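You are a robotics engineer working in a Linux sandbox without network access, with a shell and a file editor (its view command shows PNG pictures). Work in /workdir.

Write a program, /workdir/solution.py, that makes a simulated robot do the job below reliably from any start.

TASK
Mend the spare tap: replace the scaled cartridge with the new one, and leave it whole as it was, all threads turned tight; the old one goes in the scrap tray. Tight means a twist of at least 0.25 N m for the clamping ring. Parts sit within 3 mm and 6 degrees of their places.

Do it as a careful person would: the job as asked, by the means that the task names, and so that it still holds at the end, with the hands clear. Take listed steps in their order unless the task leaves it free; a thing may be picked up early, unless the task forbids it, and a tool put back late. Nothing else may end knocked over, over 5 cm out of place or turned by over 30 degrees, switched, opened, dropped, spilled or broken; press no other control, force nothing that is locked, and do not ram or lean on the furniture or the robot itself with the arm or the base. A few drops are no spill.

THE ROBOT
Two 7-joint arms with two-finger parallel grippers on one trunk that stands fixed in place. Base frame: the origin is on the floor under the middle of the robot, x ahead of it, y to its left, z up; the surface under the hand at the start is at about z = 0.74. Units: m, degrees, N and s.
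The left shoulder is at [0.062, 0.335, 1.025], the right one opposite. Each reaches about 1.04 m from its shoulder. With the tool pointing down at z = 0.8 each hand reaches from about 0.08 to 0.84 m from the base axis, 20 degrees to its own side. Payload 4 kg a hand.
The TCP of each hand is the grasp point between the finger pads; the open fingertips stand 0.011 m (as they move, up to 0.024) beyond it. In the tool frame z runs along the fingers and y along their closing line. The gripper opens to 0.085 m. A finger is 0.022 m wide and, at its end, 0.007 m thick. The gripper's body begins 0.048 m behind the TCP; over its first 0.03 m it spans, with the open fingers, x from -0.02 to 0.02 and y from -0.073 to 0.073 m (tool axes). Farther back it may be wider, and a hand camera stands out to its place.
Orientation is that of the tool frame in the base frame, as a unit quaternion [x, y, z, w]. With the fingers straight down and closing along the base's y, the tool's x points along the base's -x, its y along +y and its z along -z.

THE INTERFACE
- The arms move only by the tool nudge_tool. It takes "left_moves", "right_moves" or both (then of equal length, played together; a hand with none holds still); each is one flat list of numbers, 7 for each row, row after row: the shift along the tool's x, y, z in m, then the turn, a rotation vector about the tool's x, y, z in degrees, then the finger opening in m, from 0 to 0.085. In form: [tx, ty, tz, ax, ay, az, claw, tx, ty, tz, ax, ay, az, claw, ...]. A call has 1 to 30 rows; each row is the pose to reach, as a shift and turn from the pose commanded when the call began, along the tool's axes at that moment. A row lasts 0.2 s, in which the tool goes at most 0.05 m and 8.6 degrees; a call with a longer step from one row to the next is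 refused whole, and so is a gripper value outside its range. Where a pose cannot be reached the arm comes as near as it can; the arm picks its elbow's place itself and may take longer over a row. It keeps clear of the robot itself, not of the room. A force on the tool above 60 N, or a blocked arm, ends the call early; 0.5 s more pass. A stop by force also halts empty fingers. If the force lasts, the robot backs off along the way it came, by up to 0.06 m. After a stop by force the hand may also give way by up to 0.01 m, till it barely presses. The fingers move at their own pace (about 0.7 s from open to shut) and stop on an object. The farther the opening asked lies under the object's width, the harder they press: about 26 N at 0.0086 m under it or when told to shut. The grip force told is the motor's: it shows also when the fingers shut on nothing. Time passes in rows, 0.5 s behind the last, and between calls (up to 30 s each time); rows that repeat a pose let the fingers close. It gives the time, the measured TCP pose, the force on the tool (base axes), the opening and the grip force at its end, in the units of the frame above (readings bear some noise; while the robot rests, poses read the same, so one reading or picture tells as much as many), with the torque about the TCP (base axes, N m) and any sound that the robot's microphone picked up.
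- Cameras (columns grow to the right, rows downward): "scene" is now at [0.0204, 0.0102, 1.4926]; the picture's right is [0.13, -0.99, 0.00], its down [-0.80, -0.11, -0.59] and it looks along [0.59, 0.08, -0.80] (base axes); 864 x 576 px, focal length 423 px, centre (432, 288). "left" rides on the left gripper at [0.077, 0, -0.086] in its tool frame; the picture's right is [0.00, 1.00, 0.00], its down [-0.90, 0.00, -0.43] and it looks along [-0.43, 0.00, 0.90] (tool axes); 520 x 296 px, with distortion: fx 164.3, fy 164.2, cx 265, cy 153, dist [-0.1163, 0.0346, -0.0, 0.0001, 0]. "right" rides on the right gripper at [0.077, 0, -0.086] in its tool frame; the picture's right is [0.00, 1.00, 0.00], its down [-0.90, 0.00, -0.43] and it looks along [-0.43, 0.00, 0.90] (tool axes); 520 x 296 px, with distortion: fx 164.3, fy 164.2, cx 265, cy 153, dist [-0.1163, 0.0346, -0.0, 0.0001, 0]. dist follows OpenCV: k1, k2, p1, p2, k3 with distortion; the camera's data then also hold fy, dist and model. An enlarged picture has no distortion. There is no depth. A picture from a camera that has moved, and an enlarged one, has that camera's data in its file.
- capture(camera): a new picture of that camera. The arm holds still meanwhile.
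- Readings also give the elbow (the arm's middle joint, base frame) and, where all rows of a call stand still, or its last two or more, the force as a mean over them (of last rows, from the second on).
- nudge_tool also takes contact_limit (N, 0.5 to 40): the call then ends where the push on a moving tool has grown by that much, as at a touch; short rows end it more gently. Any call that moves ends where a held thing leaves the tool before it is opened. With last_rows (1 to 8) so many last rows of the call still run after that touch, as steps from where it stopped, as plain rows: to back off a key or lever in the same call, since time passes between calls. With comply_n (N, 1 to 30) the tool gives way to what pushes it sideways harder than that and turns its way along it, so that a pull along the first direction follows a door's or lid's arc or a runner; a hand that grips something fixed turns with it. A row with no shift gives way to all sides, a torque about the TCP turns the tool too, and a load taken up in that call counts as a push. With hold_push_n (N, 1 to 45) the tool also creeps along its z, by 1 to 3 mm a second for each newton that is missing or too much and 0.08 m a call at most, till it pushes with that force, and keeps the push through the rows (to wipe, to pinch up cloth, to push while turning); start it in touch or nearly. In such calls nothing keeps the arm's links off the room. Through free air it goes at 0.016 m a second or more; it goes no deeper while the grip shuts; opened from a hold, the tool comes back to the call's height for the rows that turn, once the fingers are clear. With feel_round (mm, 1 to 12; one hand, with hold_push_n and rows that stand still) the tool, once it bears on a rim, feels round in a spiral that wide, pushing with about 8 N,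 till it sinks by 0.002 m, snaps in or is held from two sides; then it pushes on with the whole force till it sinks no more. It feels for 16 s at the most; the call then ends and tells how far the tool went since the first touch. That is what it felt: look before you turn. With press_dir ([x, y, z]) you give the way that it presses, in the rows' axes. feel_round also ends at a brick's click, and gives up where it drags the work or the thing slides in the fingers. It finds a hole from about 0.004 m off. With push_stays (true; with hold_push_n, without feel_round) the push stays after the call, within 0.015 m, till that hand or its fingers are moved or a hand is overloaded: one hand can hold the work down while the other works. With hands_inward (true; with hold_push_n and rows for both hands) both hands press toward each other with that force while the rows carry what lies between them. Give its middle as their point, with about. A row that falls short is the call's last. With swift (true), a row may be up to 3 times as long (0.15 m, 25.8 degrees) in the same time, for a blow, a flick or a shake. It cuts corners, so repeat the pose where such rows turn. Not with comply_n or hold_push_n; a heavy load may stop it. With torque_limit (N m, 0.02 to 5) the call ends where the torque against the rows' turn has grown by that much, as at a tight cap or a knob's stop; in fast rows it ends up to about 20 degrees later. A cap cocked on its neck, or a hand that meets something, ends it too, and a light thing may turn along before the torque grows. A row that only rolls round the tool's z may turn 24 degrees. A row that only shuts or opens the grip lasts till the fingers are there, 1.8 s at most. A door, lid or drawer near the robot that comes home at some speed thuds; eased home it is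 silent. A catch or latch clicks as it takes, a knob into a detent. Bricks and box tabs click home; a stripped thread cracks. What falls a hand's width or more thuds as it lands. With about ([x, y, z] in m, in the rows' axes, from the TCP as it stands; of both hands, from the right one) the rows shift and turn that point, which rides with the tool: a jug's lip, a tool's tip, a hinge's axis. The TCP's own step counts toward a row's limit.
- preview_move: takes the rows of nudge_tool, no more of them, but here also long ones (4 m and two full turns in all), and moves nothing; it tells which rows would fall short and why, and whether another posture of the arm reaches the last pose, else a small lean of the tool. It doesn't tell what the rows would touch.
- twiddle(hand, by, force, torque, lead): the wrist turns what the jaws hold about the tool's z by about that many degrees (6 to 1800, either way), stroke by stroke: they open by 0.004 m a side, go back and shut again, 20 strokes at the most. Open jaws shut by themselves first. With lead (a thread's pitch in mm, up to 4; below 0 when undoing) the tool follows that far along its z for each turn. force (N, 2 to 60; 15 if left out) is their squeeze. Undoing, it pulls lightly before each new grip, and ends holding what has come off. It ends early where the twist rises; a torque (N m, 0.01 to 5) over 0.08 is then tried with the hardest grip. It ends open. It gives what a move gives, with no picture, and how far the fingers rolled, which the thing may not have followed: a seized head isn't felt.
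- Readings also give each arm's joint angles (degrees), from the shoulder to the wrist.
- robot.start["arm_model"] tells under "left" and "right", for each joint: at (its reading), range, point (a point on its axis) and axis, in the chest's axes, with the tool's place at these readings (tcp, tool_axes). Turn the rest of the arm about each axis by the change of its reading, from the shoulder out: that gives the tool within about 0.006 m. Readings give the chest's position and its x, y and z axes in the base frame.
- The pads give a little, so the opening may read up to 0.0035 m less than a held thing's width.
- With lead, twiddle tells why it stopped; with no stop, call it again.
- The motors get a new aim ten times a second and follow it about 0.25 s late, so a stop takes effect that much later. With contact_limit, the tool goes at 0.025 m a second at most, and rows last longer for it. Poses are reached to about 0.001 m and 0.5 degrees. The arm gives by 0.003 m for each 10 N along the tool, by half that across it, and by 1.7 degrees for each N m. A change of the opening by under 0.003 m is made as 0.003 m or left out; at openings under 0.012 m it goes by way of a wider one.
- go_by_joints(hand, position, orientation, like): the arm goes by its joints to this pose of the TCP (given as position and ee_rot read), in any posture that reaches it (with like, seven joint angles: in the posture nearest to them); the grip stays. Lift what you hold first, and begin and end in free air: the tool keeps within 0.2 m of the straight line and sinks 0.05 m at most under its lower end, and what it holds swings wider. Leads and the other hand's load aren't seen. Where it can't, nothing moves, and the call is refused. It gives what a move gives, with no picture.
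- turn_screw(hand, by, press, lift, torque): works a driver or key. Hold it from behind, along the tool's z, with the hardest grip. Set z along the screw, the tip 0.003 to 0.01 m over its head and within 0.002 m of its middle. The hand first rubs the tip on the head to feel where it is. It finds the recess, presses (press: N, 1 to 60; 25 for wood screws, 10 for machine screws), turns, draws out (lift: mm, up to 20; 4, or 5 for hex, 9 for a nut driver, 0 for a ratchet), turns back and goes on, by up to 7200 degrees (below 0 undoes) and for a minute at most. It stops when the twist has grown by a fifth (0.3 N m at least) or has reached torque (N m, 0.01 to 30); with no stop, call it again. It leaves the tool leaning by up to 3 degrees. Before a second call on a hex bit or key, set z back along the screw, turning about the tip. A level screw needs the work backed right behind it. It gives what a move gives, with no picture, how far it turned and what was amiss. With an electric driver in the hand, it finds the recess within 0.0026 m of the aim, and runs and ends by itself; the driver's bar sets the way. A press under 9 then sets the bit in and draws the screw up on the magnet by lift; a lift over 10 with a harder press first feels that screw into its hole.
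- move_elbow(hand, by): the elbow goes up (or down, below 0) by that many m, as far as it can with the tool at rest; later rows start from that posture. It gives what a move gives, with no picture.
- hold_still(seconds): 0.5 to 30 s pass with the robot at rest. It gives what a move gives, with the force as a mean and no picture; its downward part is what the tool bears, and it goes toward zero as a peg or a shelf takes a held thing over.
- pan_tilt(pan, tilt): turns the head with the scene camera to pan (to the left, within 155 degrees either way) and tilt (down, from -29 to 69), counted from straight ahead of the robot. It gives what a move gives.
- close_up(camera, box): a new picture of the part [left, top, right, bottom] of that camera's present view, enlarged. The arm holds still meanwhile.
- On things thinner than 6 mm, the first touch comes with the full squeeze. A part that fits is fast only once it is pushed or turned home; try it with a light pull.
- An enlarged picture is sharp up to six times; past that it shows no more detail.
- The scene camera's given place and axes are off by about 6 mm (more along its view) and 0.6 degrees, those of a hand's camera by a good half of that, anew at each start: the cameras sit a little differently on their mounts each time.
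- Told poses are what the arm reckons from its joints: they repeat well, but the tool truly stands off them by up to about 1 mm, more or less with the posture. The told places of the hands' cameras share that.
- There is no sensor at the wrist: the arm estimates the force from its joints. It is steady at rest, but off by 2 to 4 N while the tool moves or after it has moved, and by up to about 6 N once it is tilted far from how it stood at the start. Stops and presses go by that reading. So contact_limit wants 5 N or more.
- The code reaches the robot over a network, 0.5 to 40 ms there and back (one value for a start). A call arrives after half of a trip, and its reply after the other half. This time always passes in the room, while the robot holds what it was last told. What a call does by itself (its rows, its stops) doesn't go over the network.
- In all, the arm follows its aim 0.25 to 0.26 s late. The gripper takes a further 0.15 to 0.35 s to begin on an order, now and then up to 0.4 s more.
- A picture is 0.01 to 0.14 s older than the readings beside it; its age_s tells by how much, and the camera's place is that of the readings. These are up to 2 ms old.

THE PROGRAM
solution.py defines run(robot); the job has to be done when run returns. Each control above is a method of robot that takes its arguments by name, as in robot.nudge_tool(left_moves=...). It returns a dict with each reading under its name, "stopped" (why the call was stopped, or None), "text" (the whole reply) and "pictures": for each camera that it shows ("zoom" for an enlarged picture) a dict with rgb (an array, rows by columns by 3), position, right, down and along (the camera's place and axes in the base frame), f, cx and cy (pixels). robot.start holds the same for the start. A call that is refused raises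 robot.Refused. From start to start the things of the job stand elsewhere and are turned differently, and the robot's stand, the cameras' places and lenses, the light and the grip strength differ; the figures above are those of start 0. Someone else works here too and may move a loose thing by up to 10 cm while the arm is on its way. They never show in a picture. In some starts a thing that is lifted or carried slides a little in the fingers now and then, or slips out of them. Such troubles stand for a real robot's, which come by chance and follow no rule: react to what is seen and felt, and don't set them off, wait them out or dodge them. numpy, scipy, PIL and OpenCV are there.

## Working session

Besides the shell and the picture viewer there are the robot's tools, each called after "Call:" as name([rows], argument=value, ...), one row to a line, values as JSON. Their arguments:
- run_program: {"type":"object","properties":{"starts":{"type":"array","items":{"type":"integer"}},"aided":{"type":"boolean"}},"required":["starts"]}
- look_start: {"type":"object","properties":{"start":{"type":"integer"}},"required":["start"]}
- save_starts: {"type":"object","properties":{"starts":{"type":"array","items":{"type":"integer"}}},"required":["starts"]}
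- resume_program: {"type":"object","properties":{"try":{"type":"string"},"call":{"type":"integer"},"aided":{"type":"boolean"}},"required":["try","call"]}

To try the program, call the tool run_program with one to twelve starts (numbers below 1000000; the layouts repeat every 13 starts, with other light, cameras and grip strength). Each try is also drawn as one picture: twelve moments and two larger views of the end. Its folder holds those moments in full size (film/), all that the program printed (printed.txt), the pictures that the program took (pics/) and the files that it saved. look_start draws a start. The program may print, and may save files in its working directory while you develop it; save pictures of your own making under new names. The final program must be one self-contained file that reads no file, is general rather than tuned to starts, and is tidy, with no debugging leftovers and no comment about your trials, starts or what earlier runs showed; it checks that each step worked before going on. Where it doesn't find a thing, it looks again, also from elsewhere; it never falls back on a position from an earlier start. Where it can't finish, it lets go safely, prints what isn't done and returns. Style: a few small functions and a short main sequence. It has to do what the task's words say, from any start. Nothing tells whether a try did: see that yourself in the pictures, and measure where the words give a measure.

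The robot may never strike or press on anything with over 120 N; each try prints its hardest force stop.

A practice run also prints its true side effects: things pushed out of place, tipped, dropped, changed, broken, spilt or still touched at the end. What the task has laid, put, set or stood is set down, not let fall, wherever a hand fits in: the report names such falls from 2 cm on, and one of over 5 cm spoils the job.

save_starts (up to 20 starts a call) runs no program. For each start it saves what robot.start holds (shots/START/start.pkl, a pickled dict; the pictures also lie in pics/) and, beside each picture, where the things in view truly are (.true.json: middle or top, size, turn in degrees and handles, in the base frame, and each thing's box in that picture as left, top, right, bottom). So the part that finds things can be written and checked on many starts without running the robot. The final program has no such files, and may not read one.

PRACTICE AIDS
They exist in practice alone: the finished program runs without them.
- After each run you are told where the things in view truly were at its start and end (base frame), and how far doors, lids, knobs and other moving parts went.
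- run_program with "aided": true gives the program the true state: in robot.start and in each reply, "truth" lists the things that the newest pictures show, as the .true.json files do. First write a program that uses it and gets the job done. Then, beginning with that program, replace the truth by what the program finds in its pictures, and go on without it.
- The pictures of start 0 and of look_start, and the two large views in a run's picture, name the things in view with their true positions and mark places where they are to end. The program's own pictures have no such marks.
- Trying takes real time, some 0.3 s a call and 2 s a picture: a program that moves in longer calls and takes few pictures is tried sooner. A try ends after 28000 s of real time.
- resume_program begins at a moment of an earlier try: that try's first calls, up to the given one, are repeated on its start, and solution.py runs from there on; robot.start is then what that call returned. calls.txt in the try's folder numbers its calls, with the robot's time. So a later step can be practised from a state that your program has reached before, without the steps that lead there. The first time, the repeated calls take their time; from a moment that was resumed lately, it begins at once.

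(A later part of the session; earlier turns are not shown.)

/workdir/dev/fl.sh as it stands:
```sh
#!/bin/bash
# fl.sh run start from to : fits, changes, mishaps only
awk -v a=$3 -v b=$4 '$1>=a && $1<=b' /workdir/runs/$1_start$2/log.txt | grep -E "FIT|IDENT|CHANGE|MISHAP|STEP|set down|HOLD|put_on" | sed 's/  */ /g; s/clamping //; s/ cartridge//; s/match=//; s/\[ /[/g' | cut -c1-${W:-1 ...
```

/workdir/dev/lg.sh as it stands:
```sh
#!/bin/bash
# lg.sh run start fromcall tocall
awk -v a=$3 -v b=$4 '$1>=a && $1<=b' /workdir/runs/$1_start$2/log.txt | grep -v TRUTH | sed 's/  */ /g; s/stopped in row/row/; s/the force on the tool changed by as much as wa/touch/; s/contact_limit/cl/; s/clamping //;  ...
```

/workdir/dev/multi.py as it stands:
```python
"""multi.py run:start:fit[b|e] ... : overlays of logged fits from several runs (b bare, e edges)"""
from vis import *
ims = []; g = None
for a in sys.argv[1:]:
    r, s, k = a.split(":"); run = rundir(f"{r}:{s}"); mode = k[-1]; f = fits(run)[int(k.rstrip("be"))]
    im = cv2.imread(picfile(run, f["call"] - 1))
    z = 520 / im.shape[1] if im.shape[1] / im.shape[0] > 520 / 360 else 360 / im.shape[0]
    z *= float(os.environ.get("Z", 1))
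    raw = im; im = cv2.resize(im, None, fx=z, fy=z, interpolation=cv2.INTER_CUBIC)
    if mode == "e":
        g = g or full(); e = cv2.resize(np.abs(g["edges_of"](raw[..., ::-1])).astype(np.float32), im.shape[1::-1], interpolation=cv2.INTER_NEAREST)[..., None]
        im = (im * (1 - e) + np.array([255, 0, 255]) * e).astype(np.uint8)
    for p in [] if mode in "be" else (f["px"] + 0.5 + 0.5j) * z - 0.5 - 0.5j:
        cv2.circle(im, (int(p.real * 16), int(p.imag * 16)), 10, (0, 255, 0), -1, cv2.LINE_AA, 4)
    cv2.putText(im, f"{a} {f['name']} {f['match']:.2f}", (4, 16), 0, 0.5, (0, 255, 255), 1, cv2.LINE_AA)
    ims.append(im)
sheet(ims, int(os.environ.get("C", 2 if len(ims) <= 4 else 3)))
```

```bash
cd /workdir/dev; ./fl.sh 022 20 121 170 | cut -c1-150 | grep -v "tilt=0.0" | head -50; W=220 ./lg.sh 022 35 28 32; OMP_NUM_THREADS=1 python3 multi.py 022:14:37b 022:14:57b 022:14:69 022:17:54b 022:35:79 022:35:121
```

```text
 121 230.1 MISHAP INJECTED drop of the scaled
 123 234.8 CHANGE [0.3991 -0.0968 0.7548] 0.56
 123 234.8 CHANGE [0.3947 -0.0448 0.7548] 0.54
 123 234.8 CHANGE [0.3994 -0.1368 0.7548] 0.44
 126 240.4 FIT 51 scaled 0.42 col=1.00 p=[0.41 -0.0604 0.745 ] h=29.3 tilt=8.8 
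 126 240.4 FIT 52 scaled 0.16 col=1.00 p=[0.3641 -0.127 0.7572] h=176.2 tilt=90.0 
 126 240.4 FIT 53 scaled 0.21 col=1.00 p=[0.3638 -0.1309 0.756 ] h=164.0 tilt=89.5 
 129 244.2 FIT 55 scaled 0.37 col=1.00 p=[0.4108 -0.068 0.7455] h=34.8 tilt=9.2 
 129 244.2 FIT 56 scaled 0.22 col=1.00 p=[0.4182 -0.0805 0.7572] h=-72.7 tilt=90.0 
 129 244.2 FIT 57 scaled 0.24 col=1.00 p=[0.4187 -0.0809 0.7572] h=101.4 tilt=92.5 
 132 248.2 FIT 59 scaled 0.18 col=1.00 p=[0.4124 -0.1415 0.7426] h=32.2 tilt=8.6 
 132 248.2 FIT 60 scaled 0.14 col=1.00 p=[0.3601 -0.1372 0.7572] h=-175.4 tilt=90.0 
 132 248.2 FIT 61 scaled 0.18 col=1.00 p=[0.3604 -0.1427 0.7579] h=-91.5 tilt=88.8 
 135 253.8 FIT 63 scaled 0.20 col=1.00 p=[0.609 0.0573 0.7785] h=34.1 tilt=8.3 TRUE [0.649, -0.009, 0.895] yaw 14.0 tilt 60 err=[-42.1 64.7 -82.3]
 135 253.8 FIT 64 scaled 0.12 col=0.96 p=[0.658 -0.0051 0.7922] h=-55.9 tilt=90.0 TRUE [0.649, -0.009, 0.895] yaw 14.0 tilt 60 err=[-5.5 29.7 -101.3]
 135 253.8 FIT 65 scaled 0.17 col=0.96 p=[0.6602 0.001 0.7923] h=-85.6 tilt=81.1 TRUE [0.649, -0.009, 0.895] yaw 14.0 tilt 60 err=[-5.2 33.8 -98.5]
 135 253.8 FIT 66 scaled 0.36 col=0.56 p=[0.6416 0.0153 0.8758] h=-90.7 tilt=1.7 TRUE [0.649, -0.009, 0.895] yaw 14.0 tilt 60 err=[-7.7 23.7 16.2]
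 138 258.0 FIT 68 scaled 0.15 col=0.99 p=[0.607 0.0003 0.7777] h=6.8 tilt=10.7 TRUE [0.649, -0.009, 0.895] yaw 14.0 tilt 60 err=[-40.6 6. -83.6]
 138 258.0 FIT 69 scaled 0.03 col=0.92 p=[0.6474 -0.0132 0.7922] h=10.8 tilt=90.0 TRUE [0.649, -0.009, 0.895] yaw 14.0 tilt 60 err=[-35.2 -7.5 -101.3]
 138 258.0 FIT 70 scaled 0.08 col=0.91 p=[0.6436 -0.0138 0.7979] h=-157.0 tilt=99.9 TRUE [0.649, -0.009, 0.895] yaw 14.0 tilt 60 err=[-38.5 -7.9 -100.
 138 258.0 FIT 71 scaled 0.20 col=1.00 p=[0.6437 0.0219 0.8563] h=-89.7 tilt=13.6 TRUE [0.649, -0.009, 0.895] yaw 14.0 tilt 60 err=[-5.2 25.3 -5.7]
 141 265.1 FIT 73 scaled 0.23 col=1.00 p=[0.4088 -0.0652 0.7416] h=2.8 tilt=9.1 
 141 265.1 FIT 74 scaled 0.13 col=1.00 p=[0.4265 -0.0787 0.7572] h=-49.9 tilt=90.0 
 141 265.1 FIT 75 scaled 0.16 col=1.00 p=[0.4267 -0.0793 0.7583] h=-154.6 tilt=92.7 
 141 265.1 IDENT scaled 0.28 tilt 0
 144 270.9 FIT 77 scaled 0.23 col=0.78 p=[0.6491 0.0211 0.7779] h=1.0 tilt=9.1 TRUE [0.649, -0.009, 0.895] yaw 14.0 tilt 60 err=[-2.2 31.8 -82.9]
 144 270.9 FIT 78 scaled 0.20 col=1.00 p=[0.6817 0.0733 0.7922] h=89.0 tilt=90.0 TRUE [0.649, -0.009, 0.895] yaw 14.0 tilt 60 err=[32.4 46.9 -101.3]
 144 270.9 FIT 79 scaled 0.25 col=1.00 p=[0.6808 0.0741 0.7963] h=-163.3 tilt=93.2 TRUE [0.649, -0.009, 0.895] yaw 14.0 tilt 60 err=[32.1 48. -99. ]
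 144 270.9 FIT 80 scaled 0.34 col=0.83 p=[0.642 0.0147 0.8694] h=-90.5 tilt=2.2 TRUE [0.649, -0.009, 0.895] yaw 14.0 tilt 60 err=[-6.7 23.4 9.6]
 147 282.2 FIT 82 scaled 0.10 col=0.61 p=[0.6229 0.0008 0.7778] h=-0.6 tilt=8.9 TRUE [0.649, -0.009, 0.895] yaw 14.0 tilt 60 err=[-28.4 8.4 -83. ]
 147 282.2 FIT 83 scaled 0.05 col=0.99 p=[0.6759 0.0205 0.7922] h=11.4 tilt=90.0 TRUE [0.649, -0.009, 0.895] yaw 14.0 tilt 60 err=[-6.6 26. -101.3]
 147 282.2 FIT 84 scaled 0.07 col=1.00 p=[0.6756 0.0259 0.7981] h=-149.3 tilt=99.5 TRUE [0.649, -0.009, 0.895] yaw 14.0 tilt 60 err=[-6. 31.1 -99.9]
 147 282.2 FIT 85 scaled 0.17 col=1.00 p=[0.6421 0.0259 0.8446] h=-92.4 tilt=15.4 TRUE [0.649, -0.009, 0.895] yaw 14.0 tilt 60 err=[-7.7 28.8 -17.8]
 147 282.2 IDENT scaled 0.21 tilt 15
 151 293.7 FIT 87 scaled 0.25 col=1.00 p=[0.6708 -0.0716 0.7509] h=-3.7 tilt=12.3 TRUE [0.649, -0.009, 0.895] yaw 14.0 tilt 60 err=[18.5 -64.5 -110.6]
 151 293.7 FIT 88 scaled 0.18 col=0.95 p=[0.7076 0.0393 0.7652] h=-16.1 tilt=90.0 TRUE [0.649, -0.009, 0.895] yaw 14.0 tilt 60 err=[26.3 53.3 -128.3]
 151 293.7 FIT 89 scaled 0.20 col=1.00 p=[0.703 0.041 0.7655] h=33.5 tilt=83.0 TRUE [0.649, -0.009, 0.895] yaw 14.0 tilt 60 err=[22.3 55.5 -125.8]
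 151 293.7 FIT 90 scaled 0.18 col=0.69 p=[0.6544 0.0008 0.8814] h=-91.8 tilt=16.5 TRUE [0.649, -0.009, 0.895] yaw 14.0 tilt 60 err=[1.3 12.8 18.8]
 154 303.6 FIT 92 scaled 0.07 col=0.81 p=[0.622 -0.0068 0.7748] h=0.0 tilt=0.9 TRUE [0.649, -0.009, 0.895] yaw 14.0 tilt 60 err=[-25.3 2.1 -84.8]
 154 303.6 FIT 93 scaled 0.23 col=0.91 p=[0.6213 0.0288 0.7922] h=159.7 tilt=90.0 TRUE [0.649, -0.009, 0.895] yaw 14.0 tilt 60 err=[3.4 31.5 -101.3]
 154 303.6 FIT 94 scaled 0.23 col=0.87 p=[0.6214 0.0305 0.7923] h=-173.9 tilt=89.3 TRUE [0.649, -0.009, 0.895] yaw 14.0 tilt 60 err=[2.9 32.3 -101. ]
 154 303.6 FIT 95 scaled 0.20 col=0.84 p=[0.6434 0.015 0.8396] h=-87.3 tilt=3.4 TRUE [0.649, -0.009, 0.895] yaw 14.0 tilt 60 err=[-6.6 23.3 -20.3]
 154 303.6 IDENT scaled 0.23 tilt 90
 158 309.9 FIT 97 scaled 0.34 col=1.00 p=[0.4133 -0.0654 0.7434] h=58.9 tilt=8.3 TRUE [0.649, -0.009, 0.895] yaw 14.0 tilt 60 err=[-233.4 -54.7 -117.2
 158 309.9 FIT 98 scaled 0.22 col=1.00 p=[0.5802 0.036 0.7652] h=-178.5 tilt=90.0 TRUE [0.649, -0.009, 0.895] yaw 14.0 tilt 60 err=[-33.5 45.5 -128.3]
 158 309.9 FIT 99 scaled 0.34 col=1.00 p=[0.5798 0.0321 0.7663] h=103.3 tilt=87.3 TRUE [0.649, -0.009, 0.895] yaw 14.0 tilt 60 err=[-34.1 41.9 -126.5]
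 158 309.9 FIT 100 scaled 0.51 col=0.23 p=[0.6326 0.0069 0.8811] h=-88.2 tilt=17.0 TRUE [0.649, -0.009, 0.895] yaw 14.0 tilt 60 err=[-11.9 18.5 18.3]
 161 320.6 FIT 102 scaled 0.05 col=0.90 p=[0.6211 -0.0076 0.7748] h=0.6 tilt=0.7 TRUE [0.649, -0.009, 0.895] yaw 14.0 tilt 60 err=[-26.3 1.6 -84.7]
 161 320.6 FIT 103 scaled 0.09 col=0.74 p=[0.6602 -0.0145 0.7922] h=-18.8 tilt=90.0 TRUE [0.649, -0.009, 0.895] yaw 14.0 tilt 60 err=[-20.3 0.3 -101.3
 161 320.6 FIT 104 scaled 0.08 col=0.75 p=[0.6604 -0.0153 0.7964] h=-139.1 tilt=94.4 TRUE [0.649, -0.009, 0.895] yaw 14.0 tilt 60 err=[-19.9 -0.3 -99.
 28 53.3 l p=[0.6431 0.0599 0.9155] h=-89.8 tilt=0.0 err=[-0.3 -0.2 -0.4] F=[-0.9, 1.0, -0.4] Tz=0.15 w=0.0645 wr=56 q56=20,81 {'cl': 8} 
 29 55.1 l p=[0.6432 0.0598 0.915 ] h=-90.0 tilt=0.3 err= F=[-0.9, 1.2, 0.1] Tz=0.11 w=0.044 wr=56 q56=20,82 
 30 56.4 l p=[0.6428 0.06 0.9354] h=-90.0 tilt=0.3 err=[-0.4 0.2 0.4] F=[-1.3, 0.0, -3.2] Tz=-0.09 w=0.044 wr=56 q56=19,85 ['heard: pop']
 32 59.9 l p=[0.552 0.0621 0.9332] h=-89.8 tilt=0.3 err= F=[0.1, 1.2, 0.5] Tz=-0.1 w=0.0639 wr=49 q56=19,72 ['heard: thud, thud']
 32 59.9 MISHAP INJECTED drop of the lever
```

View /tmp/m.png

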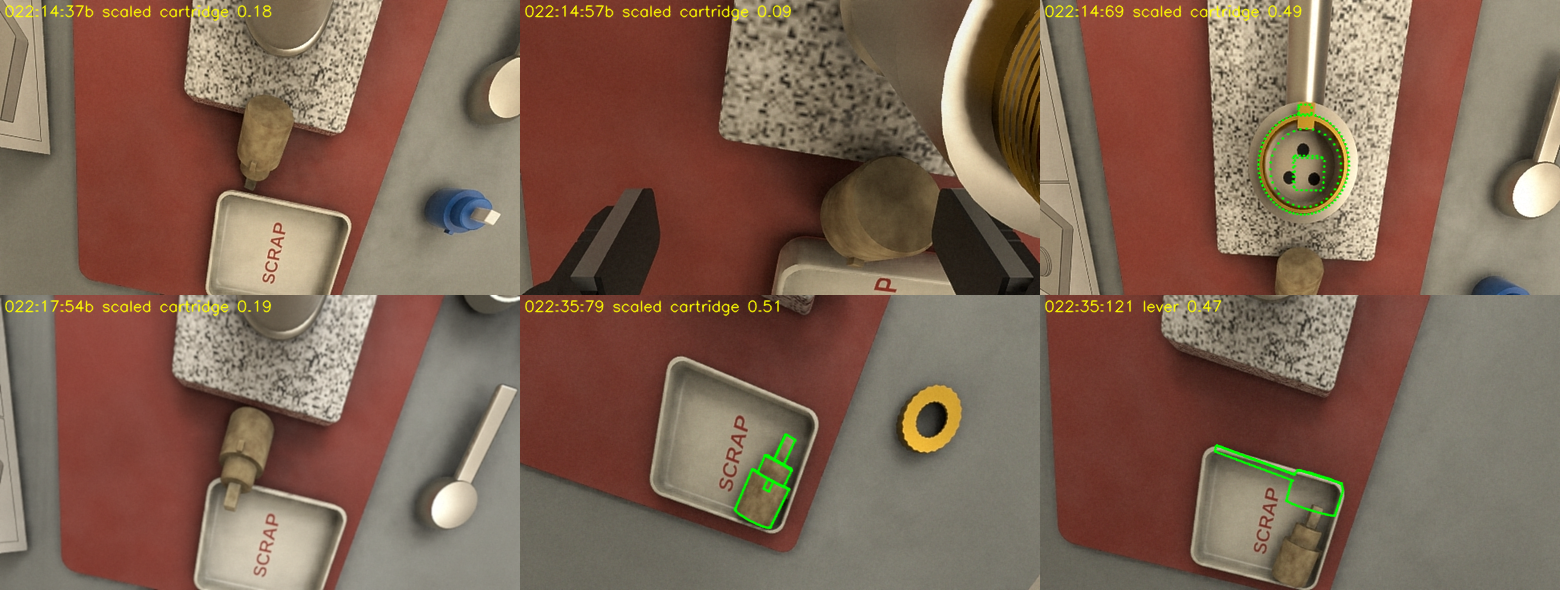

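```bash
cd /workdir; wc -l src/*; cat src/a_geom.py src/b_pic.py src/c_things.py
```

```text
  161 src/a_geom.py
  144 src/b_pic.py
   83 src/c_things.py
  177 src/d_arm.py
  105 src/e_job.py
  245 src/f_find.py
  134 src/g_handle.py
  300 src/h_steps.py
   83 src/z_dev.py
 1432 total
"""Replace the cartridge of a mixer tap.

Things are found by fitting the outlines of simple solid models to the edges in the pictures.
A pose is a 4 x 4 matrix. A thing's frame lies in the middle of its foot, with z up its axis and
x along its lug, arm or spout.
"""
import functools
import itertools

import cv2
import numpy as np
from scipy.ndimage import maximum_filter1d
from scipy.optimize import least_squares
from scipy.spatial import ConvexHull, cKDTree
from scipy.spatial.transform import Rotation

inv, norm = np.linalg.inv, np.linalg.norm


class Mishap(Exception):
    """A step went wrong and may be tried again."""


class Stuck(Exception):
    """The job cannot go on."""


# ------------------------------------------------------------------ poses

def pose(at=(0, 0, 0), heading=0.0, tilt=(0, 0, 0)):
    """The pose at a place, turned about z by heading and then by the rotation vector tilt."""
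    m = np.eye(4)
    m[:3, :3] = (Rotation.from_rotvec(tilt, degrees=True)
                 * Rotation.from_euler("z", heading, degrees=True)).as_matrix()
    m[:3, 3] = at
    return m


def up(height):
    return pose((0, 0, height))


def apply(m, points):
    return points @ m[:3, :3].T + m[:3, 3]


def changed(m, change, frame=None):
    """The pose shifted (mm) and turned (degrees) in a frame, or else about its own origin."""
    frame = pose(m[:3, 3]) if frame is None else frame
    return frame @ pose(change[:3] / 1000, tilt=change[3:]) @ inv(frame) @ m


def heading_of(m, axis=0):
    return np.degrees(np.arctan2(m[1, axis], m[0, axis]))


def tilt_of(m):
    return np.degrees(np.arccos(np.clip(m[2, 2], -1, 1)))


def angle_between(a, b):
    return np.degrees(Rotation.from_matrix(a[:3, :3].T @ b[:3, :3]).magnitude())


def gap(a, b):
    """The level distance between two poses."""
    return norm(a[:2, 3] - b[:2, 3])


def wrap(angle):
    return (angle + 180) % 360 - 180


def grid(xs, ys):
    return np.array([(x, y, 0) for x in xs for y in ys], float)


FLIP = pose(tilt=(180, 0, 0))


# ------------------------------------------------------------------ shapes, with sizes in mm

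class Solid:
    """A convex piece: its corners, its faces, the pairs of corners joined by a sharp edge,
    and perhaps a hollow that can be seen through."""

    def __init__(self, corners, edges, hollow=None):
        self.corners, self.hollow = corners, hollow
        self.edges = {tuple(sorted(e)) for e in edges}
        self.faces = np.unique(ConvexHull(corners).equations.round(6), axis=0)

    def crossing(self, points, eye):
        """Where the lines from the points to the eye enter and leave it, as shares of the way."""
        outside = points @ self.faces[:, :3].T + self.faces[:, 3] + 0.0002
        rate = (eye - points) @ self.faces[:, :3].T + 1e-12
        return np.where(rate < 0, -outside / rate, 0).max(1).clip(0), np.where(rate > 0, -outside / rate, 1).min(1)


def lathe(*rims, smooth=(), sides=36, stretch=(0, 0), hollow=None):
    """A round solid from its sharp rims and its smooth ones, each as (radius, height).
    Stretched, it is a block with rounded corners."""
    angles = (np.arange(sides) + 0.5) * 2 * np.pi / sides
    circle = np.transpose([np.cos(angles), np.sin(angles)])
    corners = [(*(r * way + stretch * np.sign(way)), z) for r, z in rims + smooth for way in circle]
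    edges = [(k * sides + i, k * sides + (i + 1) % sides) for k in range(len(rims)) for i in range(sides)]
    return Solid(np.array(corners) / 1000, edges, hollow)


def box(xs, ys, zs):
    return Solid(np.array(list(itertools.product(xs, ys, zs))) / 1000,
                 [(i, i | bit) for i in range(8) for bit in (1, 2, 4) if not i & bit])


def moved(m, solids):
    return [Solid(apply(m, s.corners), s.edges) for s in solids]


def dotted(ends, eye, spacing):
    """Points along the lines between pairs of ends, evenly as the eye sees them, and the lines' directions."""
    starts, steps = ends[:, 0], ends[:, 1] - ends[:, 0]
    lengths = norm(np.cross(steps, starts - eye), axis=1) / norm(starts - eye, axis=1)
    counts = np.maximum(1, np.round(lengths / spacing)).astype(int)
    shares = np.concatenate([(np.arange(n) + 0.5) / n for n in counts])
    starts, steps = np.repeat(starts, counts, 0), np.repeat(steps, counts, 0)
    return starts + shares[:, None] * steps, steps / norm(steps, axis=1, keepdims=True)


def skin(solids):
    """Points all over the solids' surfaces."""
    points = [s.corners for s in solids]
    for s in solids:
        ranges = [np.linspace(a, b, 2 + int((b - a) / 0.006)) for a, b in zip(s.corners.min(0), s.corners.max(0))]
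        lattice = np.array(list(itertools.product(*ranges)))
        depth = -(lattice @ s.faces[:, :3].T + s.faces[:, 3]).max(1)
        points.append(lattice[(depth > -1e-5) & (depth < 0.004)])
    return np.concatenate(points)


def hidden(solids, points, eye):
    """Which of the points one of the solids hides from the eye."""
    covered = np.zeros(len(points), bool)
    for s in solids:
        enters, leaves = s.crossing(points, eye)
        opens, closes = s.hollow.crossing(points, eye) if s.hollow else (1, 0)
        covered |= (enters < leaves) & ((enters < opens) | (closes < leaves))
    return covered


def outline(solids, eye, spacing):
    """Points and directions of the edges and silhouettes that are seen from the eye."""
    ends = []
    for s in solids:
        rays = s.corners - eye
        view = Rotation.align_vectors([[0, 0, 1]], [rays.mean(0)])[0].apply(rays)
        silhouette = ConvexHull(view[:, :2] / view[:, 2:]).simplices
        ends.append(s.corners[list(s.edges | {tuple(sorted(e)) for e in silhouette})])
    points, ways = dotted(np.concatenate(ends), eye, spacing)
    seen = ~hidden(solids, points, eye)
    return points[seen], ways[seen]


# ------------------------------------------------------------------ pictures

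def camera_pose(shot):
    m = pose(shot["position"])
    m[:3, :3] = Rotation.from_matrix(np.transpose([shot["right"], shot["down"], shot["along"]])).as_matrix()
    return m


def edges_of(rgb):
    """Thin edges as complex numbers: the length is their strength, the angle twice their normal's."""
    soft = cv2.GaussianBlur(rgb.astype(np.float32), (0, 0), 1.3)
    gx, gy = (cv2.Sobel(soft, -1, *d) for d in ((1, 0), (0, 1)))
    gx, gy = (g - 0.5 * g.mean(2, keepdims=True) for g in (gx, gy))
    twice = ((gx + 1j * gy) ** 2).sum(2)
    slope = np.sqrt(twice) * 40
    floor = np.clip(2 * np.percentile(abs(slope), 25), 100, 200)
    thin = cv2.Canny(slope.real.astype(np.int16), slope.imag.astype(np.int16), floor, floor, L2gradient=True)
    return (thin > 0) * twice / (abs(twice) + (floor / 20) ** 2)


def colours_of(rgb):
    hue, saturation, _ = cv2.split(cv2.cvtColor(cv2.blur(rgb, (3, 3)).astype(np.float32), cv2.COLOR_RGB2HSV))
    masks = {"red": (abs(wrap(hue - 2)) < 14) & (saturation > 0.33),
             "brass": (abs(hue - 45) < 20) & (saturation > 0.58),
             "blue": (abs(hue - 220) < 25) & (saturation > 0.4)}
    masks["plain"] = ~np.any(list(masks.values()), 0)
    return masks


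class Picture:
    """A picture without distortion. Places in it are complex numbers: column + 1j * row."""

    def __init__(self, shot, mount_error=np.eye(4)):
        self.rgb, self.call, self.told = shot["rgb"], STATE["pic"], camera_pose(shot)  #dev
        self.camera = camera_pose(shot) @ mount_error
        self.f, self.centre = shot["f"], complex(shot["cx"] - 0.5, shot["cy"] - 0.5)
        self.edges, self.colours = edges_of(shot["rgb"]), colours_of(shot["rgb"])
        self.blurred = {}
        self.screens = []

    def pixels(self, points):
        seen = apply(inv(self.camera), points)
        return (seen[..., 0] + 1j * seen[..., 1]) / np.maximum(seen[..., 2], 1e-3) * self.f + self.centre

    def scale(self, points):
        """Pixels to the metre at these points."""
        return self.f / norm(points.reshape(-1, 3).mean(0) - self.camera[:3, 3])

    def normals(self, points, ways):
        run = self.pixels(points + 1e-4 * ways) - self.pixels(points)
        return 1j * run / (abs(run) + 1e-12)

    def colour(self, name, points):
        return sample(self.colours[name].astype(np.float32), np.atleast_2d(self.pixels(points)))

    def cover(self, points, margin):
        """The patch in which these points are seen, widened by a margin in pixels."""
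        at, mask = self.pixels(points), np.zeros(self.edges.shape, np.uint8)
        cv2.fillConvexPoly(mask, cv2.convexHull(np.transpose([at.real, at.imag]).astype(np.int32)), 1)
        return cv2.dilate(mask, np.ones((2 * margin + 1,) * 2)) > 0

    def blank(self, points):
        """Rub out the edges where these points are seen."""
        self.edges[self.cover(points, 2)] = 0
        self.blurred = {}

    def strength(self, at, normals, blur):
        """How nearly each place lies on an edge with that normal, up to 1."""
        blur = max(1, round(blur))
        if blur not in self.blurred:
            edges = self.edges * abs(self.edges) if blur > 2 else self.edges
            parts = np.dstack([edges.real, edges.imag]).astype(np.float32)
            self.blurred[blur] = cv2.GaussianBlur(parts, (0, 0), blur) * blur * 2.5
        found, wanted = sample(self.blurred[blur], at), normals ** 2
        return np.minimum(found[..., 0] * wanted.real + found[..., 1] * wanted.imag, 1)

    def outline(self, solids, m, spacing=0.0015):
        """The part of the outline that this picture shows, and the share of it that nothing screens."""
        eye = self.camera[:3, 3]
        points, ways = outline(solids, apply(inv(m), eye), spacing)
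        points, ways = apply(m, points), ways @ m[:3, :3].T
        at, (rows, columns) = self.pixels(points), self.edges.shape
        shown = (at.real > 0) & (at.real < columns) & (at.imag > 0) & (at.imag < rows)
        clear = shown & ~hidden(self.screens, points, eye)
        return points[clear], ways[clear], clear.sum() / max(shown.sum(), 1)

    def match(self, solids, m, shifts=np.zeros((1, 3)), grain=0.0004):
        """For each shift of the pose, the share of the outline that lies on edges."""
        points, ways, share = self.outline(solids, m, max(grain, 0.0015))
        if len(points) < 40:
            return np.zeros(len(shifts))
        every = 1 + len(points) // 200 if len(shifts) > 1 else 1
        points, ways = points[::every], ways[::every]
        return self.strength(self.pixels(points + shifts[:, None]), self.normals(points, ways),
                             grain * self.scale(points)).mean(1) * min(1, share / 0.6)

    def misses(self, solids, m, reach):
        """Pairs the outline with the edges within reach; gives the misses (mm) as a function of the pose."""
        points, ways, _ = self.outline(solids, m)
        if not len(points):
            return lambda _: []
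        normals, scale, offsets = self.normals(points, ways), self.scale(points), np.linspace(-1, 1, 25)
        probes = self.pixels(points)[:, None] + normals[:, None] * offsets * max(reach * scale, 2)
        strength = self.strength(probes, normals[:, None], 1) * np.exp(-1.5 * offsets ** 2)
        goals = probes[np.arange(len(points)), strength.argmax(1)]
        weights, own = strength.max(1).clip(0) * 1000 / scale, apply(inv(m), points)
        return lambda new: weights * ((self.pixels(apply(new, own)) - goals) / normals).real


def sample(image, at):
    return cv2.remap(image, at.real.astype(np.float32), at.imag.astype(np.float32), cv2.INTER_LINEAR)


def refine(picture, solids, m, reach, spread, frame):
    """The pose near m that suits the edges best; spread tells how far each shift and turn may be off."""
    x = np.zeros(6)
    for within in np.geomspace(reach, 0.0007, 6):
        misses = picture.misses(solids, changed(m, x * spread, frame), within)
        x = least_squares(lambda y: np.concatenate([misses(changed(m, y * spread, frame)), y]), x, method="lm", max_nfev=14).x
    return changed(m, x * spread, frame)


def fit(picture, solids, guesses, radius, spread, grain=0.0015, frame=None):
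    """(match, pose) of the best fit. Each guess is slid about within the radius in steps of grain,
    and the best few are refined."""
    steps = np.arange(-round(radius / grain), round(radius / grain) + 1) * grain
    shifts, rough = grid(steps, steps), []
    for m in guesses:
        match = picture.match(solids, m, shifts, grain)
        for _ in range(2):
            best = match.argmax()
            rough.append((match[best], pose(shifts[best]) @ m))
            match[norm(shifts - shifts[best], axis=1) < 3 * grain] = -1
    rough.sort(key=lambda r: -r[0])
    fine = [refine(picture, solids, m, 1.7 * grain, spread, frame) for _, m in rough[:3 + len(guesses) // 40]]
    return max(((picture.match(solids, m)[0], m) for m in fine), key=lambda f: f[0])


FLAT = np.array([10, 10, 0, 0, 0, 10])
UNEVEN = np.array([10, 10, 2, 4, 4, 10])
IN_HAND = np.array([3, 0.3, 2, 0.3, 3, 3])
ON_MOUNT = np.array([5, 5, 5, 0.4, 0.4, 0.4])


# ------------------------------------------------------------------ the things of the job

UPRIGHT, ON_SIDE, UPSIDE_DOWN = (0, 0, 0), (0, -90, 0), (0, 180, 0)


class Thing:
    """waist: height and width at which it is held; belly: the same when it lies on its side;
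    faces: in how many directions it can be held; seat: its foot's height in the tap;
    entry: how far above the seat it has to be lined up; rests: how it can lie on a floor."""

    def __init__(self, name, solids, colour="plain", waist=None, belly=None, faces=12, seat=0, entry=0, rests=(UPRIGHT,)):
        self.name, self.solids, self.colour, self.skin = name, solids, colour, skin(solids)
        self.waist, self.belly, self.faces = waist, belly or waist, faces
        self.seat, self.entry, self.rests = seat, entry, rests
        self.middle = (self.skin.min(0) + self.skin.max(0)) / 2
        self.pose, self.lost = None, True

    def place(self):
        return apply(self.pose, self.middle)

    def rested(self, m, floor):
        """The pose, raised or lowered onto a floor."""
        return up(floor - apply(m, self.skin)[:, 2].min()) @ m

    def attitudes(self, tilt):
        """Its poses on a floor with that tilt, turned every way, with its middle over the origin."""
        period = 360 / self.faces if tilt != ON_SIDE and self.faces > 2 else 360
        return [self.rested(pose(heading=heading) @ pose(tilt=tilt) @ pose(-self.middle), 0)
                for heading in np.arange(0, period, 10 if period == 360 else 30)]

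    def tipped(self, m, angle):
        """The pose, and the same tipped to every side as if one edge were propped up."""
        tilts = [pose(apply(m, self.middle), tilt=(angle * np.cos(a), angle * np.sin(a), 0)) for a in np.arange(6) * np.pi / 3]
        return [m] + [self.rested(t @ pose(-t[:3, 3]) @ m, apply(m, self.skin)[:, 2].min()) for t in tilts]


def cartridge(name, colour):
    solids = [lathe((17.5, 0), (17.5, 36)), lathe((12.5, 50), smooth=((12.5, 36), (11.5, 51))),
              box((-4.4, 4.4), (-4.4, 4.4), (51, 71)), box((17, 20.3), (-2.3, 2.3), (28, 36))]
    return Thing(name, solids, colour, (0.061, 0.009), (0.018, 0.035), 4, seat=0.092, entry=0.036, rests=(UPRIGHT, ON_SIDE))


def lever():
    handle = moved(pose((0.02, 0, 0.0165), tilt=(0, -3, 0)), [box((0, 65), (-7, 7), (0, 4.5))])
    solids = [lathe((21.7, 0), (7.5, 0), (18.7, 25.2), smooth=((21.7, 20.5), (9, 25.8))), *handle]
    return Thing("lever", solids, "plain", (0.010, 0.044), (-0.002, 0.044), 2, seat=0.144, entry=0.019,
                 rests=(UPRIGHT, UPSIDE_DOWN, (90, 8, 8), (-90, 8, -8)))


def shroud():
    solids = [lathe((26.5, 0), (26.5, 19), (13.2, 27), (24.5, 0), hollow=lathe((25, -1), (25, 18), (13.7, 27.5)))]
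    return Thing("shroud", solids, "plain", (0.010, 0.053), seat=0.116, entry=0.017,
                 rests=(UPRIGHT, ON_SIDE, UPSIDE_DOWN))


def ring():
    solids = [lathe((23.2, 0), (23.2, 15), (13, 15), (20.8, 0), hollow=lathe((21.3, -1), (21.3, 9), (13.5, 15.5)))]
    return Thing("clamping ring", solids, "brass", (0.008, 0.0475), seat=0.118, entry=0.012,
                 rests=(UPRIGHT, ON_SIDE, UPSIDE_DOWN))


def tap():
    spout = moved(pose((0, 0, 0.062), tilt=(0, 79, 0)), [lathe(smooth=((10.5, 20), (10.5, 128)), sides=24)])
    return Thing("tap", [box((-64.7, 105), (-61.7, 61.7), (0, 27)), lathe((26.5, 27), (26.5, 116.5)),
                         lathe((20.4, 116.5), (20.4, 128), (18.6, 128)), *spout], faces=1)


def tray():
    floor, whole = box((-46, 46), (-56, 56), (1, 4)), lathe((13, 0), (13, 24), (10.5, 24), sides=24, stretch=(37, 47))
    thing = Thing("scrap tray", [floor, whole], faces=2)
    thing.skin = thing.skin[(abs(thing.skin[:, :2]) > (0.045, 0.055)).any(1) | (thing.skin[:, 2] < 0.005)]
    return thing


def board():
    return Thing("board", [box((-265, 265), (-135, 135), (0, 8))], "red", faces=2)


def leaflet():
    """The room that is left for the leaflet behind the board, in the board's frame."""
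    return Thing("leaflet", moved(pose((0, 0.155, 0), tilt=(-12, 0, 0)), [box((-350, 350), (0, 1), (0, 275))]))
```

```bash
cd /workdir; cat src/d_arm.py src/e_job.py
```

```text
# ------------------------------------------------------------------ an arm

WIDE, UPPER_ARM, FOREARM, WRIST = 0.085, 0.421, 0.315, 0.31


def fingertips(opening):
    """How far the fingertips stand beyond the TCP."""
    return np.interp(opening, [0.025, 0.045, 0.053, 0.07, WIDE], [0.0238, 0.022, 0.0208, 0.017, 0.011])


@functools.cache
def hand_shape(opening):
    """The hand's solids in the tool frame, the wrist and camera last, and points all over them."""
    half, tip = opening * 500, fingertips(opening) * 1000
    solids = [box((-wide, wide), (side * half, side * (half + thick)), (start, end))
              for side in (-1, 1)
              for wide, thick, start, end in ((11, 7, tip - 38, tip), (11, 14, tip - 38, tip - 16), (14, 31, -48, tip - 38))]
    solids += [box((-20, 20), (-half - 31, half + 31), (-78, -48)), lathe((45, -78), (55, -160), (55, -360)),
               box((30, 102), (-62, 62), (-125, -80))]
    return solids, skin(solids)


def open_pads():
    """The plates and rubber pads of the wide open fingers, in the tool frame."""
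    profile = [(-11, -25), (11, -25), (11, 8.5), (7.4, 12.1), (-7.4, 12.1), (-11, 8.5)]
    edges = [(k + i, k + (i + 1) % 6) for k in (0, 6) for i in range(6)] + [(0, 6), (1, 7)]
    return [Solid(np.array([(x, side * y, z) for y in faces for x, z in profile]) / 1000, edges)
            for side in (-1, 1) for faces in ((42.4, 43.8), (43.8, 48.7))]


class Arm:
    """One arm. Its heading is the direction in which its camera stands out."""

    def __init__(self, job, side):
        self.job, self.side, self.sign = job, side, 1 if side == "left" else -1
        self.shoulder = np.array([0.06, 0.33 * self.sign, 1.025])
        self.lens = job.reply["pictures"][side]
        self.mount, self.mount_error = inv(self.pose) @ camera_pose(self.lens), np.eye(4)
        self.opening = WIDE
        self.part = self.hold = self.held_width = None

    def read(self, name):
        return self.job.reply[f"{self.side}_{name}"]

    @property
    def pose(self):
        return pose(self.read("position"), tilt=Rotation.from_quat(self.read("ee_rot")).as_rotvec(degrees=True))

    @property
    def wrist(self):
        """The last joint's angle, counted as a roll about the tool's z."""
        return self.read("joint angles")[6] * self.sign

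    def bearing(self, place):
        return np.degrees(np.arctan2(*(place - self.shoulder)[1::-1]))

    def stretch(self, place):
        """From the shoulder to the wrist, with the hand pointing down at a place."""
        return place + (0, 0, WRIST) - self.shoulder

    def over(self, place, heading=None):
        """The hand pointing down at a place, by default with the wrist at ease."""
        return pose(place, self.bearing(place) - 60 * self.sign if heading is None else heading) @ FLIP

    def wrist_angles(self, m):
        """The last three joints' angles at a pose with the elbow up, or None out of reach."""
        x, y, z = reach = apply(m, np.array([0, 0, -WRIST])) - self.shoulder
        length = norm(reach)
        if not 0.25 < length < 0.728:
            return None
        slope = np.arccos(z / length) + np.arccos((FOREARM ** 2 + length ** 2 - UPPER_ARM ** 2) / (2 * FOREARM * length))
        forearm = Rotation.from_euler("ZY", [np.arctan2(y, x), slope])
        swing, bend, twist = (forearm.inv() * Rotation.from_matrix(m[:3, :3])).as_euler("ZYZ", degrees=True)
        return swing, bend, wrap(twist + 180)

    def strain(self, m):
        """How far from ease the wrist is at a pose; infinite if it should not go there."""
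        swing, bend, twist = self.wrist_angles(m) or (0, 0, 0)
        return abs(twist - 60 * self.sign) + abs(swing) if abs(swing) < 100 and 25 < bend < 114 and abs(twist) < 150 else np.inf

    def raise_elbow(self):
        """Long turns of the hand drag the elbow sideways; bring it back up."""
        across = np.cross((0, 0, 1), apply(self.pose, np.array([0, 0, -WRIST])) - self.shoulder)
        if abs((self.read("elbow") - self.shoulder) @ across) > 0.08 * norm(across):
            self.job.reply = self.job.robot.move_elbow(hand=self.side, by=0.3)
            log_move(self, self.pose, {"elbow": 1})  #dev
            self.check_hold()

    def path(self, goal, step):
        """Poses from here to the goal, rolling the way that the wrist allows."""
        start = self.pose
        change = inv(start) @ goal
        turn = Rotation.from_matrix(change[:3, :3])
        roll = np.degrees(2 * np.arctan2(*turn.as_quat()[2:]))
        swing = (turn * Rotation.from_euler("z", -roll, degrees=True)).as_rotvec(degrees=True)
        angles = self.wrist_angles(goal)
        wanted = 0 if abs(wrap(roll)) < 20 else (angles[2] if angles else 0) - self.wrist
        roll = wanted + wrap(roll - wanted)
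        count = 1 + int(max(norm(change[:3, 3]) / step, np.hypot(roll, norm(swing)) / 8))
        return [start @ pose(change[:3, 3] * s, roll * s, swing * s) for s in np.linspace(0, 1, count + 1)]

    def follow(self, poses, **options):
        """Go from the first pose through the others. Tells whether something stopped the arm."""
        for first in range(0, len(poses) - 1, 30):
            rows = [inv(poses[first]) @ m for m in poses[first + 1:first + 31]]
            moves = [float(v) for m in rows for v in
                     (*m[:3, 3], *Rotation.from_matrix(m[:3, :3]).as_rotvec(degrees=True), self.opening)]
            self.job.reply = self.job.robot.nudge_tool(**{f"{self.side}_moves": moves}, **options)
            self.job.snapped |= "heard: snap" in self.job.reply["text"]
            log_move(self, poses[-1], options)  #dev
            self.check_hold()
            if self.job.reply["stopped"]:
                return True
        return False

    def check_hold(self):
        if self.part:
            part, self.part.pose = self.part, self.pose @ self.hold
            if self.read("width") < 0.004 or "left the tool" in (self.job.reply["stopped"] or ""):
                part.lost = True
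                self.grip(self.held_width + 0.02)
                raise Mishap(f"the {part.name} slipped out of the hand")

    def move(self, goal, step=0.025, **options):
        return self.follow(self.path(goal, step), **options)

    def feel(self, goal, force=6):
        """Move slowly. Tells whether the hand touched something on the way."""
        return self.move(goal, 0.004, contact_limit=force)

    def line_up(self, goal):
        """Come down to the goal in steps, each of which makes up for the last one's error."""
        for height in (0.008, 0.003, 0):
            self.move(up(height) @ goal)

    def roll(self, angle, step=22, **options):
        """Turn about the tool's z alone; clockwise, seen from above, when pointing down."""
        count = 1 + int(abs(angle) / step)
        return self.follow([pose(heading=a) for a in np.linspace(0, angle, count + 1)], **options)

    def stay(self, rows=1, **options):
        return self.follow([np.eye(4)] * (rows + 1), **options)

    def grip(self, opening):
        self.opening, self.part = min(round(opening, 3), WIDE), None
        self.stay()

    def let_go(self):
        """Open the fingers and lift them clear."""
        self.grip(self.read("width") + 0.02)
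        self.move(up(0.045) @ self.pose)

    def look(self, points):
        """An enlarged picture of these points from the hand's camera, once the arm has settled."""
        self.job.reply = self.job.robot.hold_still(seconds=0.5)
        self.check_hold()
        seen = apply(inv(self.pose @ self.mount), points)
        rays = seen[:, :2] / np.maximum(seen[:, 2:], 0.03)
        squares = (rays ** 2).sum(1, keepdims=True).clip(0, 2)
        bend = 1 + self.lens["dist"][0] * squares + self.lens["dist"][1] * squares ** 2
        at = rays * bend * self.lens["f"] + (self.lens["cx"], self.lens["cy"])
        picture = Picture(self.job.close_up(self.side, at, self.lens), self.mount_error)
        picture.screens = moved(self.pose, hand_shape(round(max(self.read("width"), 0), 3))[0][:-2])
        return picture

    def learn_camera(self):
        """Learn how the hand's camera truly sits from how it sees the open fingers."""
        pads = open_pads()
        picture = self.look(apply(self.pose, np.concatenate([pad.corners for pad in pads])))
        picture.screens = []
        match, m = fit(picture, pads, [self.pose @ up(z) for z in (-0.008, -0.004, 0, 0.004, 0.008)], 0.009, ON_MOUNT)
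        log_pads(self, picture, pads, match, m)  #dev
        if match < 0.4:
            raise Mishap(f"the {self.side} hand's fingers were not seen")
        self.mount_error = self.mount_error @ inv(picture.camera) @ self.pose @ inv(m) @ picture.camera


# ------------------------------------------------------------------ what is known of the bench

class Job:
    def __init__(self, robot):
        self.robot, self.reply = robot, robot.start
        self.arms = [Arm(self, "left"), Arm(self, "right")]
        self.arm = self.busy = None
        self.table, self.snapped = 0.74, False
        self.bench = self.first_view = None
        self.board, self.tap, self.tray, self.leaflet = board(), tap(), tray(), leaflet()
        self.lever, self.shroud, self.ring = lever(), shroud(), ring()
        self.old, self.new = cartridge("scaled cartridge", "plain"), cartridge("new cartridge", "blue")
        self.parts = [self.lever, self.shroud, self.ring, self.old, self.new]
        self.things = [self.board, self.tap, self.tray, self.leaflet, *self.parts]
        self.fitted = {part: up(part.seat) for part in (self.old, self.ring, self.shroud, self.lever)}

    def close_up(self, camera, pixels, whole):
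        size = np.array(whole["rgb"].shape[1::-1])
        low = np.clip(pixels.min(0) - 8, 0, size - 50)
        high = np.clip(pixels.max(0) + 8, low + 50, size)
        return self.robot.close_up(camera=camera, box=[int(v) for v in (*low, *high)])["pictures"]["zoom"]

    def shape(self, thing):
        """A thing's solids; the tap's include the parts fitted to it."""
        parts = self.fitted.items() if thing is self.tap else ()
        return thing.solids + [s for part, m in parts for s in moved(m, part.solids)]

    def note(self, thing, m):
        thing.pose, thing.lost = m, False
        for part, seat in self.fitted.items() if thing is self.tap else ():
            part.pose, part.lost = m @ seat, False

    def others(self, thing):
        return [t for t in self.things if t is not thing and not t.lost]

    def obstacles(self, without, above):
        """Points on all other things, as far as they rise above a height."""
        points = np.concatenate([apply(t.pose, t.skin) for t in self.others(without)] + [np.full((1, 3), 9)])
        return cKDTree(points[points[:, 2] > above])

    def floor_under(self, places, without=None):
        """The height of the surface under each place."""
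        heights = np.full(len(places), self.table)
        for thing in (self.board, self.tray, self.tap):
            if thing is not without and not thing.lost:
                deck, local = thing.solids[0].corners, apply(inv(thing.pose), places)
                heights[((local > deck.min(0)) & (local < deck.max(0)))[:, :2].all(1)] = thing.pose[2, 3] + deck[:, 2].max()
        return heights

    def floors(self, place, doubt, without=None):
        """The heights of the surfaces that may lie under a place."""
        return sorted(set(self.floor_under(place + grid((-doubt, 0, doubt), (-doubt, 0, doubt)), without)))

    def in_tray(self, part):
        return (abs(apply(inv(self.tray.pose), part.place())) < (0.045, 0.055, 0.05)).all()

    def on_axis(self, part):
        """Whether the part is in or on top of the tap."""
        return gap(part.pose, self.tap.pose) < 0.02 and part.pose[2, 3] > self.tap.pose[2, 3] + 0.07


def clearance(obstacles, points):
    return min(obstacles.query(points, distance_upper_bound=0.05)[0].min(), 0.05)


def arc(job, arm, goal):
    """Poses from here to the goal, raised as far as the things in the way demand."""
    obstacles = job.obstacles(arm.part, job.table + 0.015)
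    body = [hand_shape(round(max(opening, 0), 3))[1] for opening in (arm.read("width"), arm.opening)[:1 if arm.part else 2]]
    body = np.concatenate(body + ([apply(arm.hold, arm.part.skin)] if arm.part else []))
    line, needed = arm.path(goal, 0.025), []
    for m in line:
        points = apply(m, body)
        rise = max(0, job.table + 0.03 - points[:, 2].min())
        while clearance(obstacles, points + (0, 0, rise)) < 0.012:
            rise += 0.005
        needed.append(m[2, 3] + rise)
    ridge = np.minimum(np.maximum.accumulate(needed), np.maximum.accumulate(needed[::-1])[::-1])
    ridge, poses = maximum_filter1d(ridge, 5), line[:1]
    for m, height in zip([line[0], *line, line[-1]], [ridge[0], *ridge, needed[-1]]):
        climb = height - poses[-1][2, 3]
        poses += [up(h - m[2, 3]) @ m for h in np.linspace(height - climb, height, 2 + int(abs(climb) / 0.025))[1:]]
    return poses


def travel(job, arm, goal):
    """Go to the goal, or as near above it as is clear. The other arm makes way first."""
    if job.busy not in (arm, None):
        rest(job, job.busy)
    job.busy, poses = arm, arc(job, arm, goal)
    inject(job, arm, poses)  #dev
    if arm.follow(poses):
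        raise Mishap("the arm met something on its way")
    arm.raise_elbow()
    if norm(arm.pose[:3, 3] - poses[-1][:3, 3]) > 0.006:
        arm.move(poses[-1])
    if norm(arm.pose[:3, 3] - poses[-1][:3, 3]) > 0.015:
        raise Mishap("the arm did not get there")


def rest(job, arm):
    travel(job, arm, arm.over(arm.shoulder + (0.3, 0, 0.06)))
    job.busy = None
```

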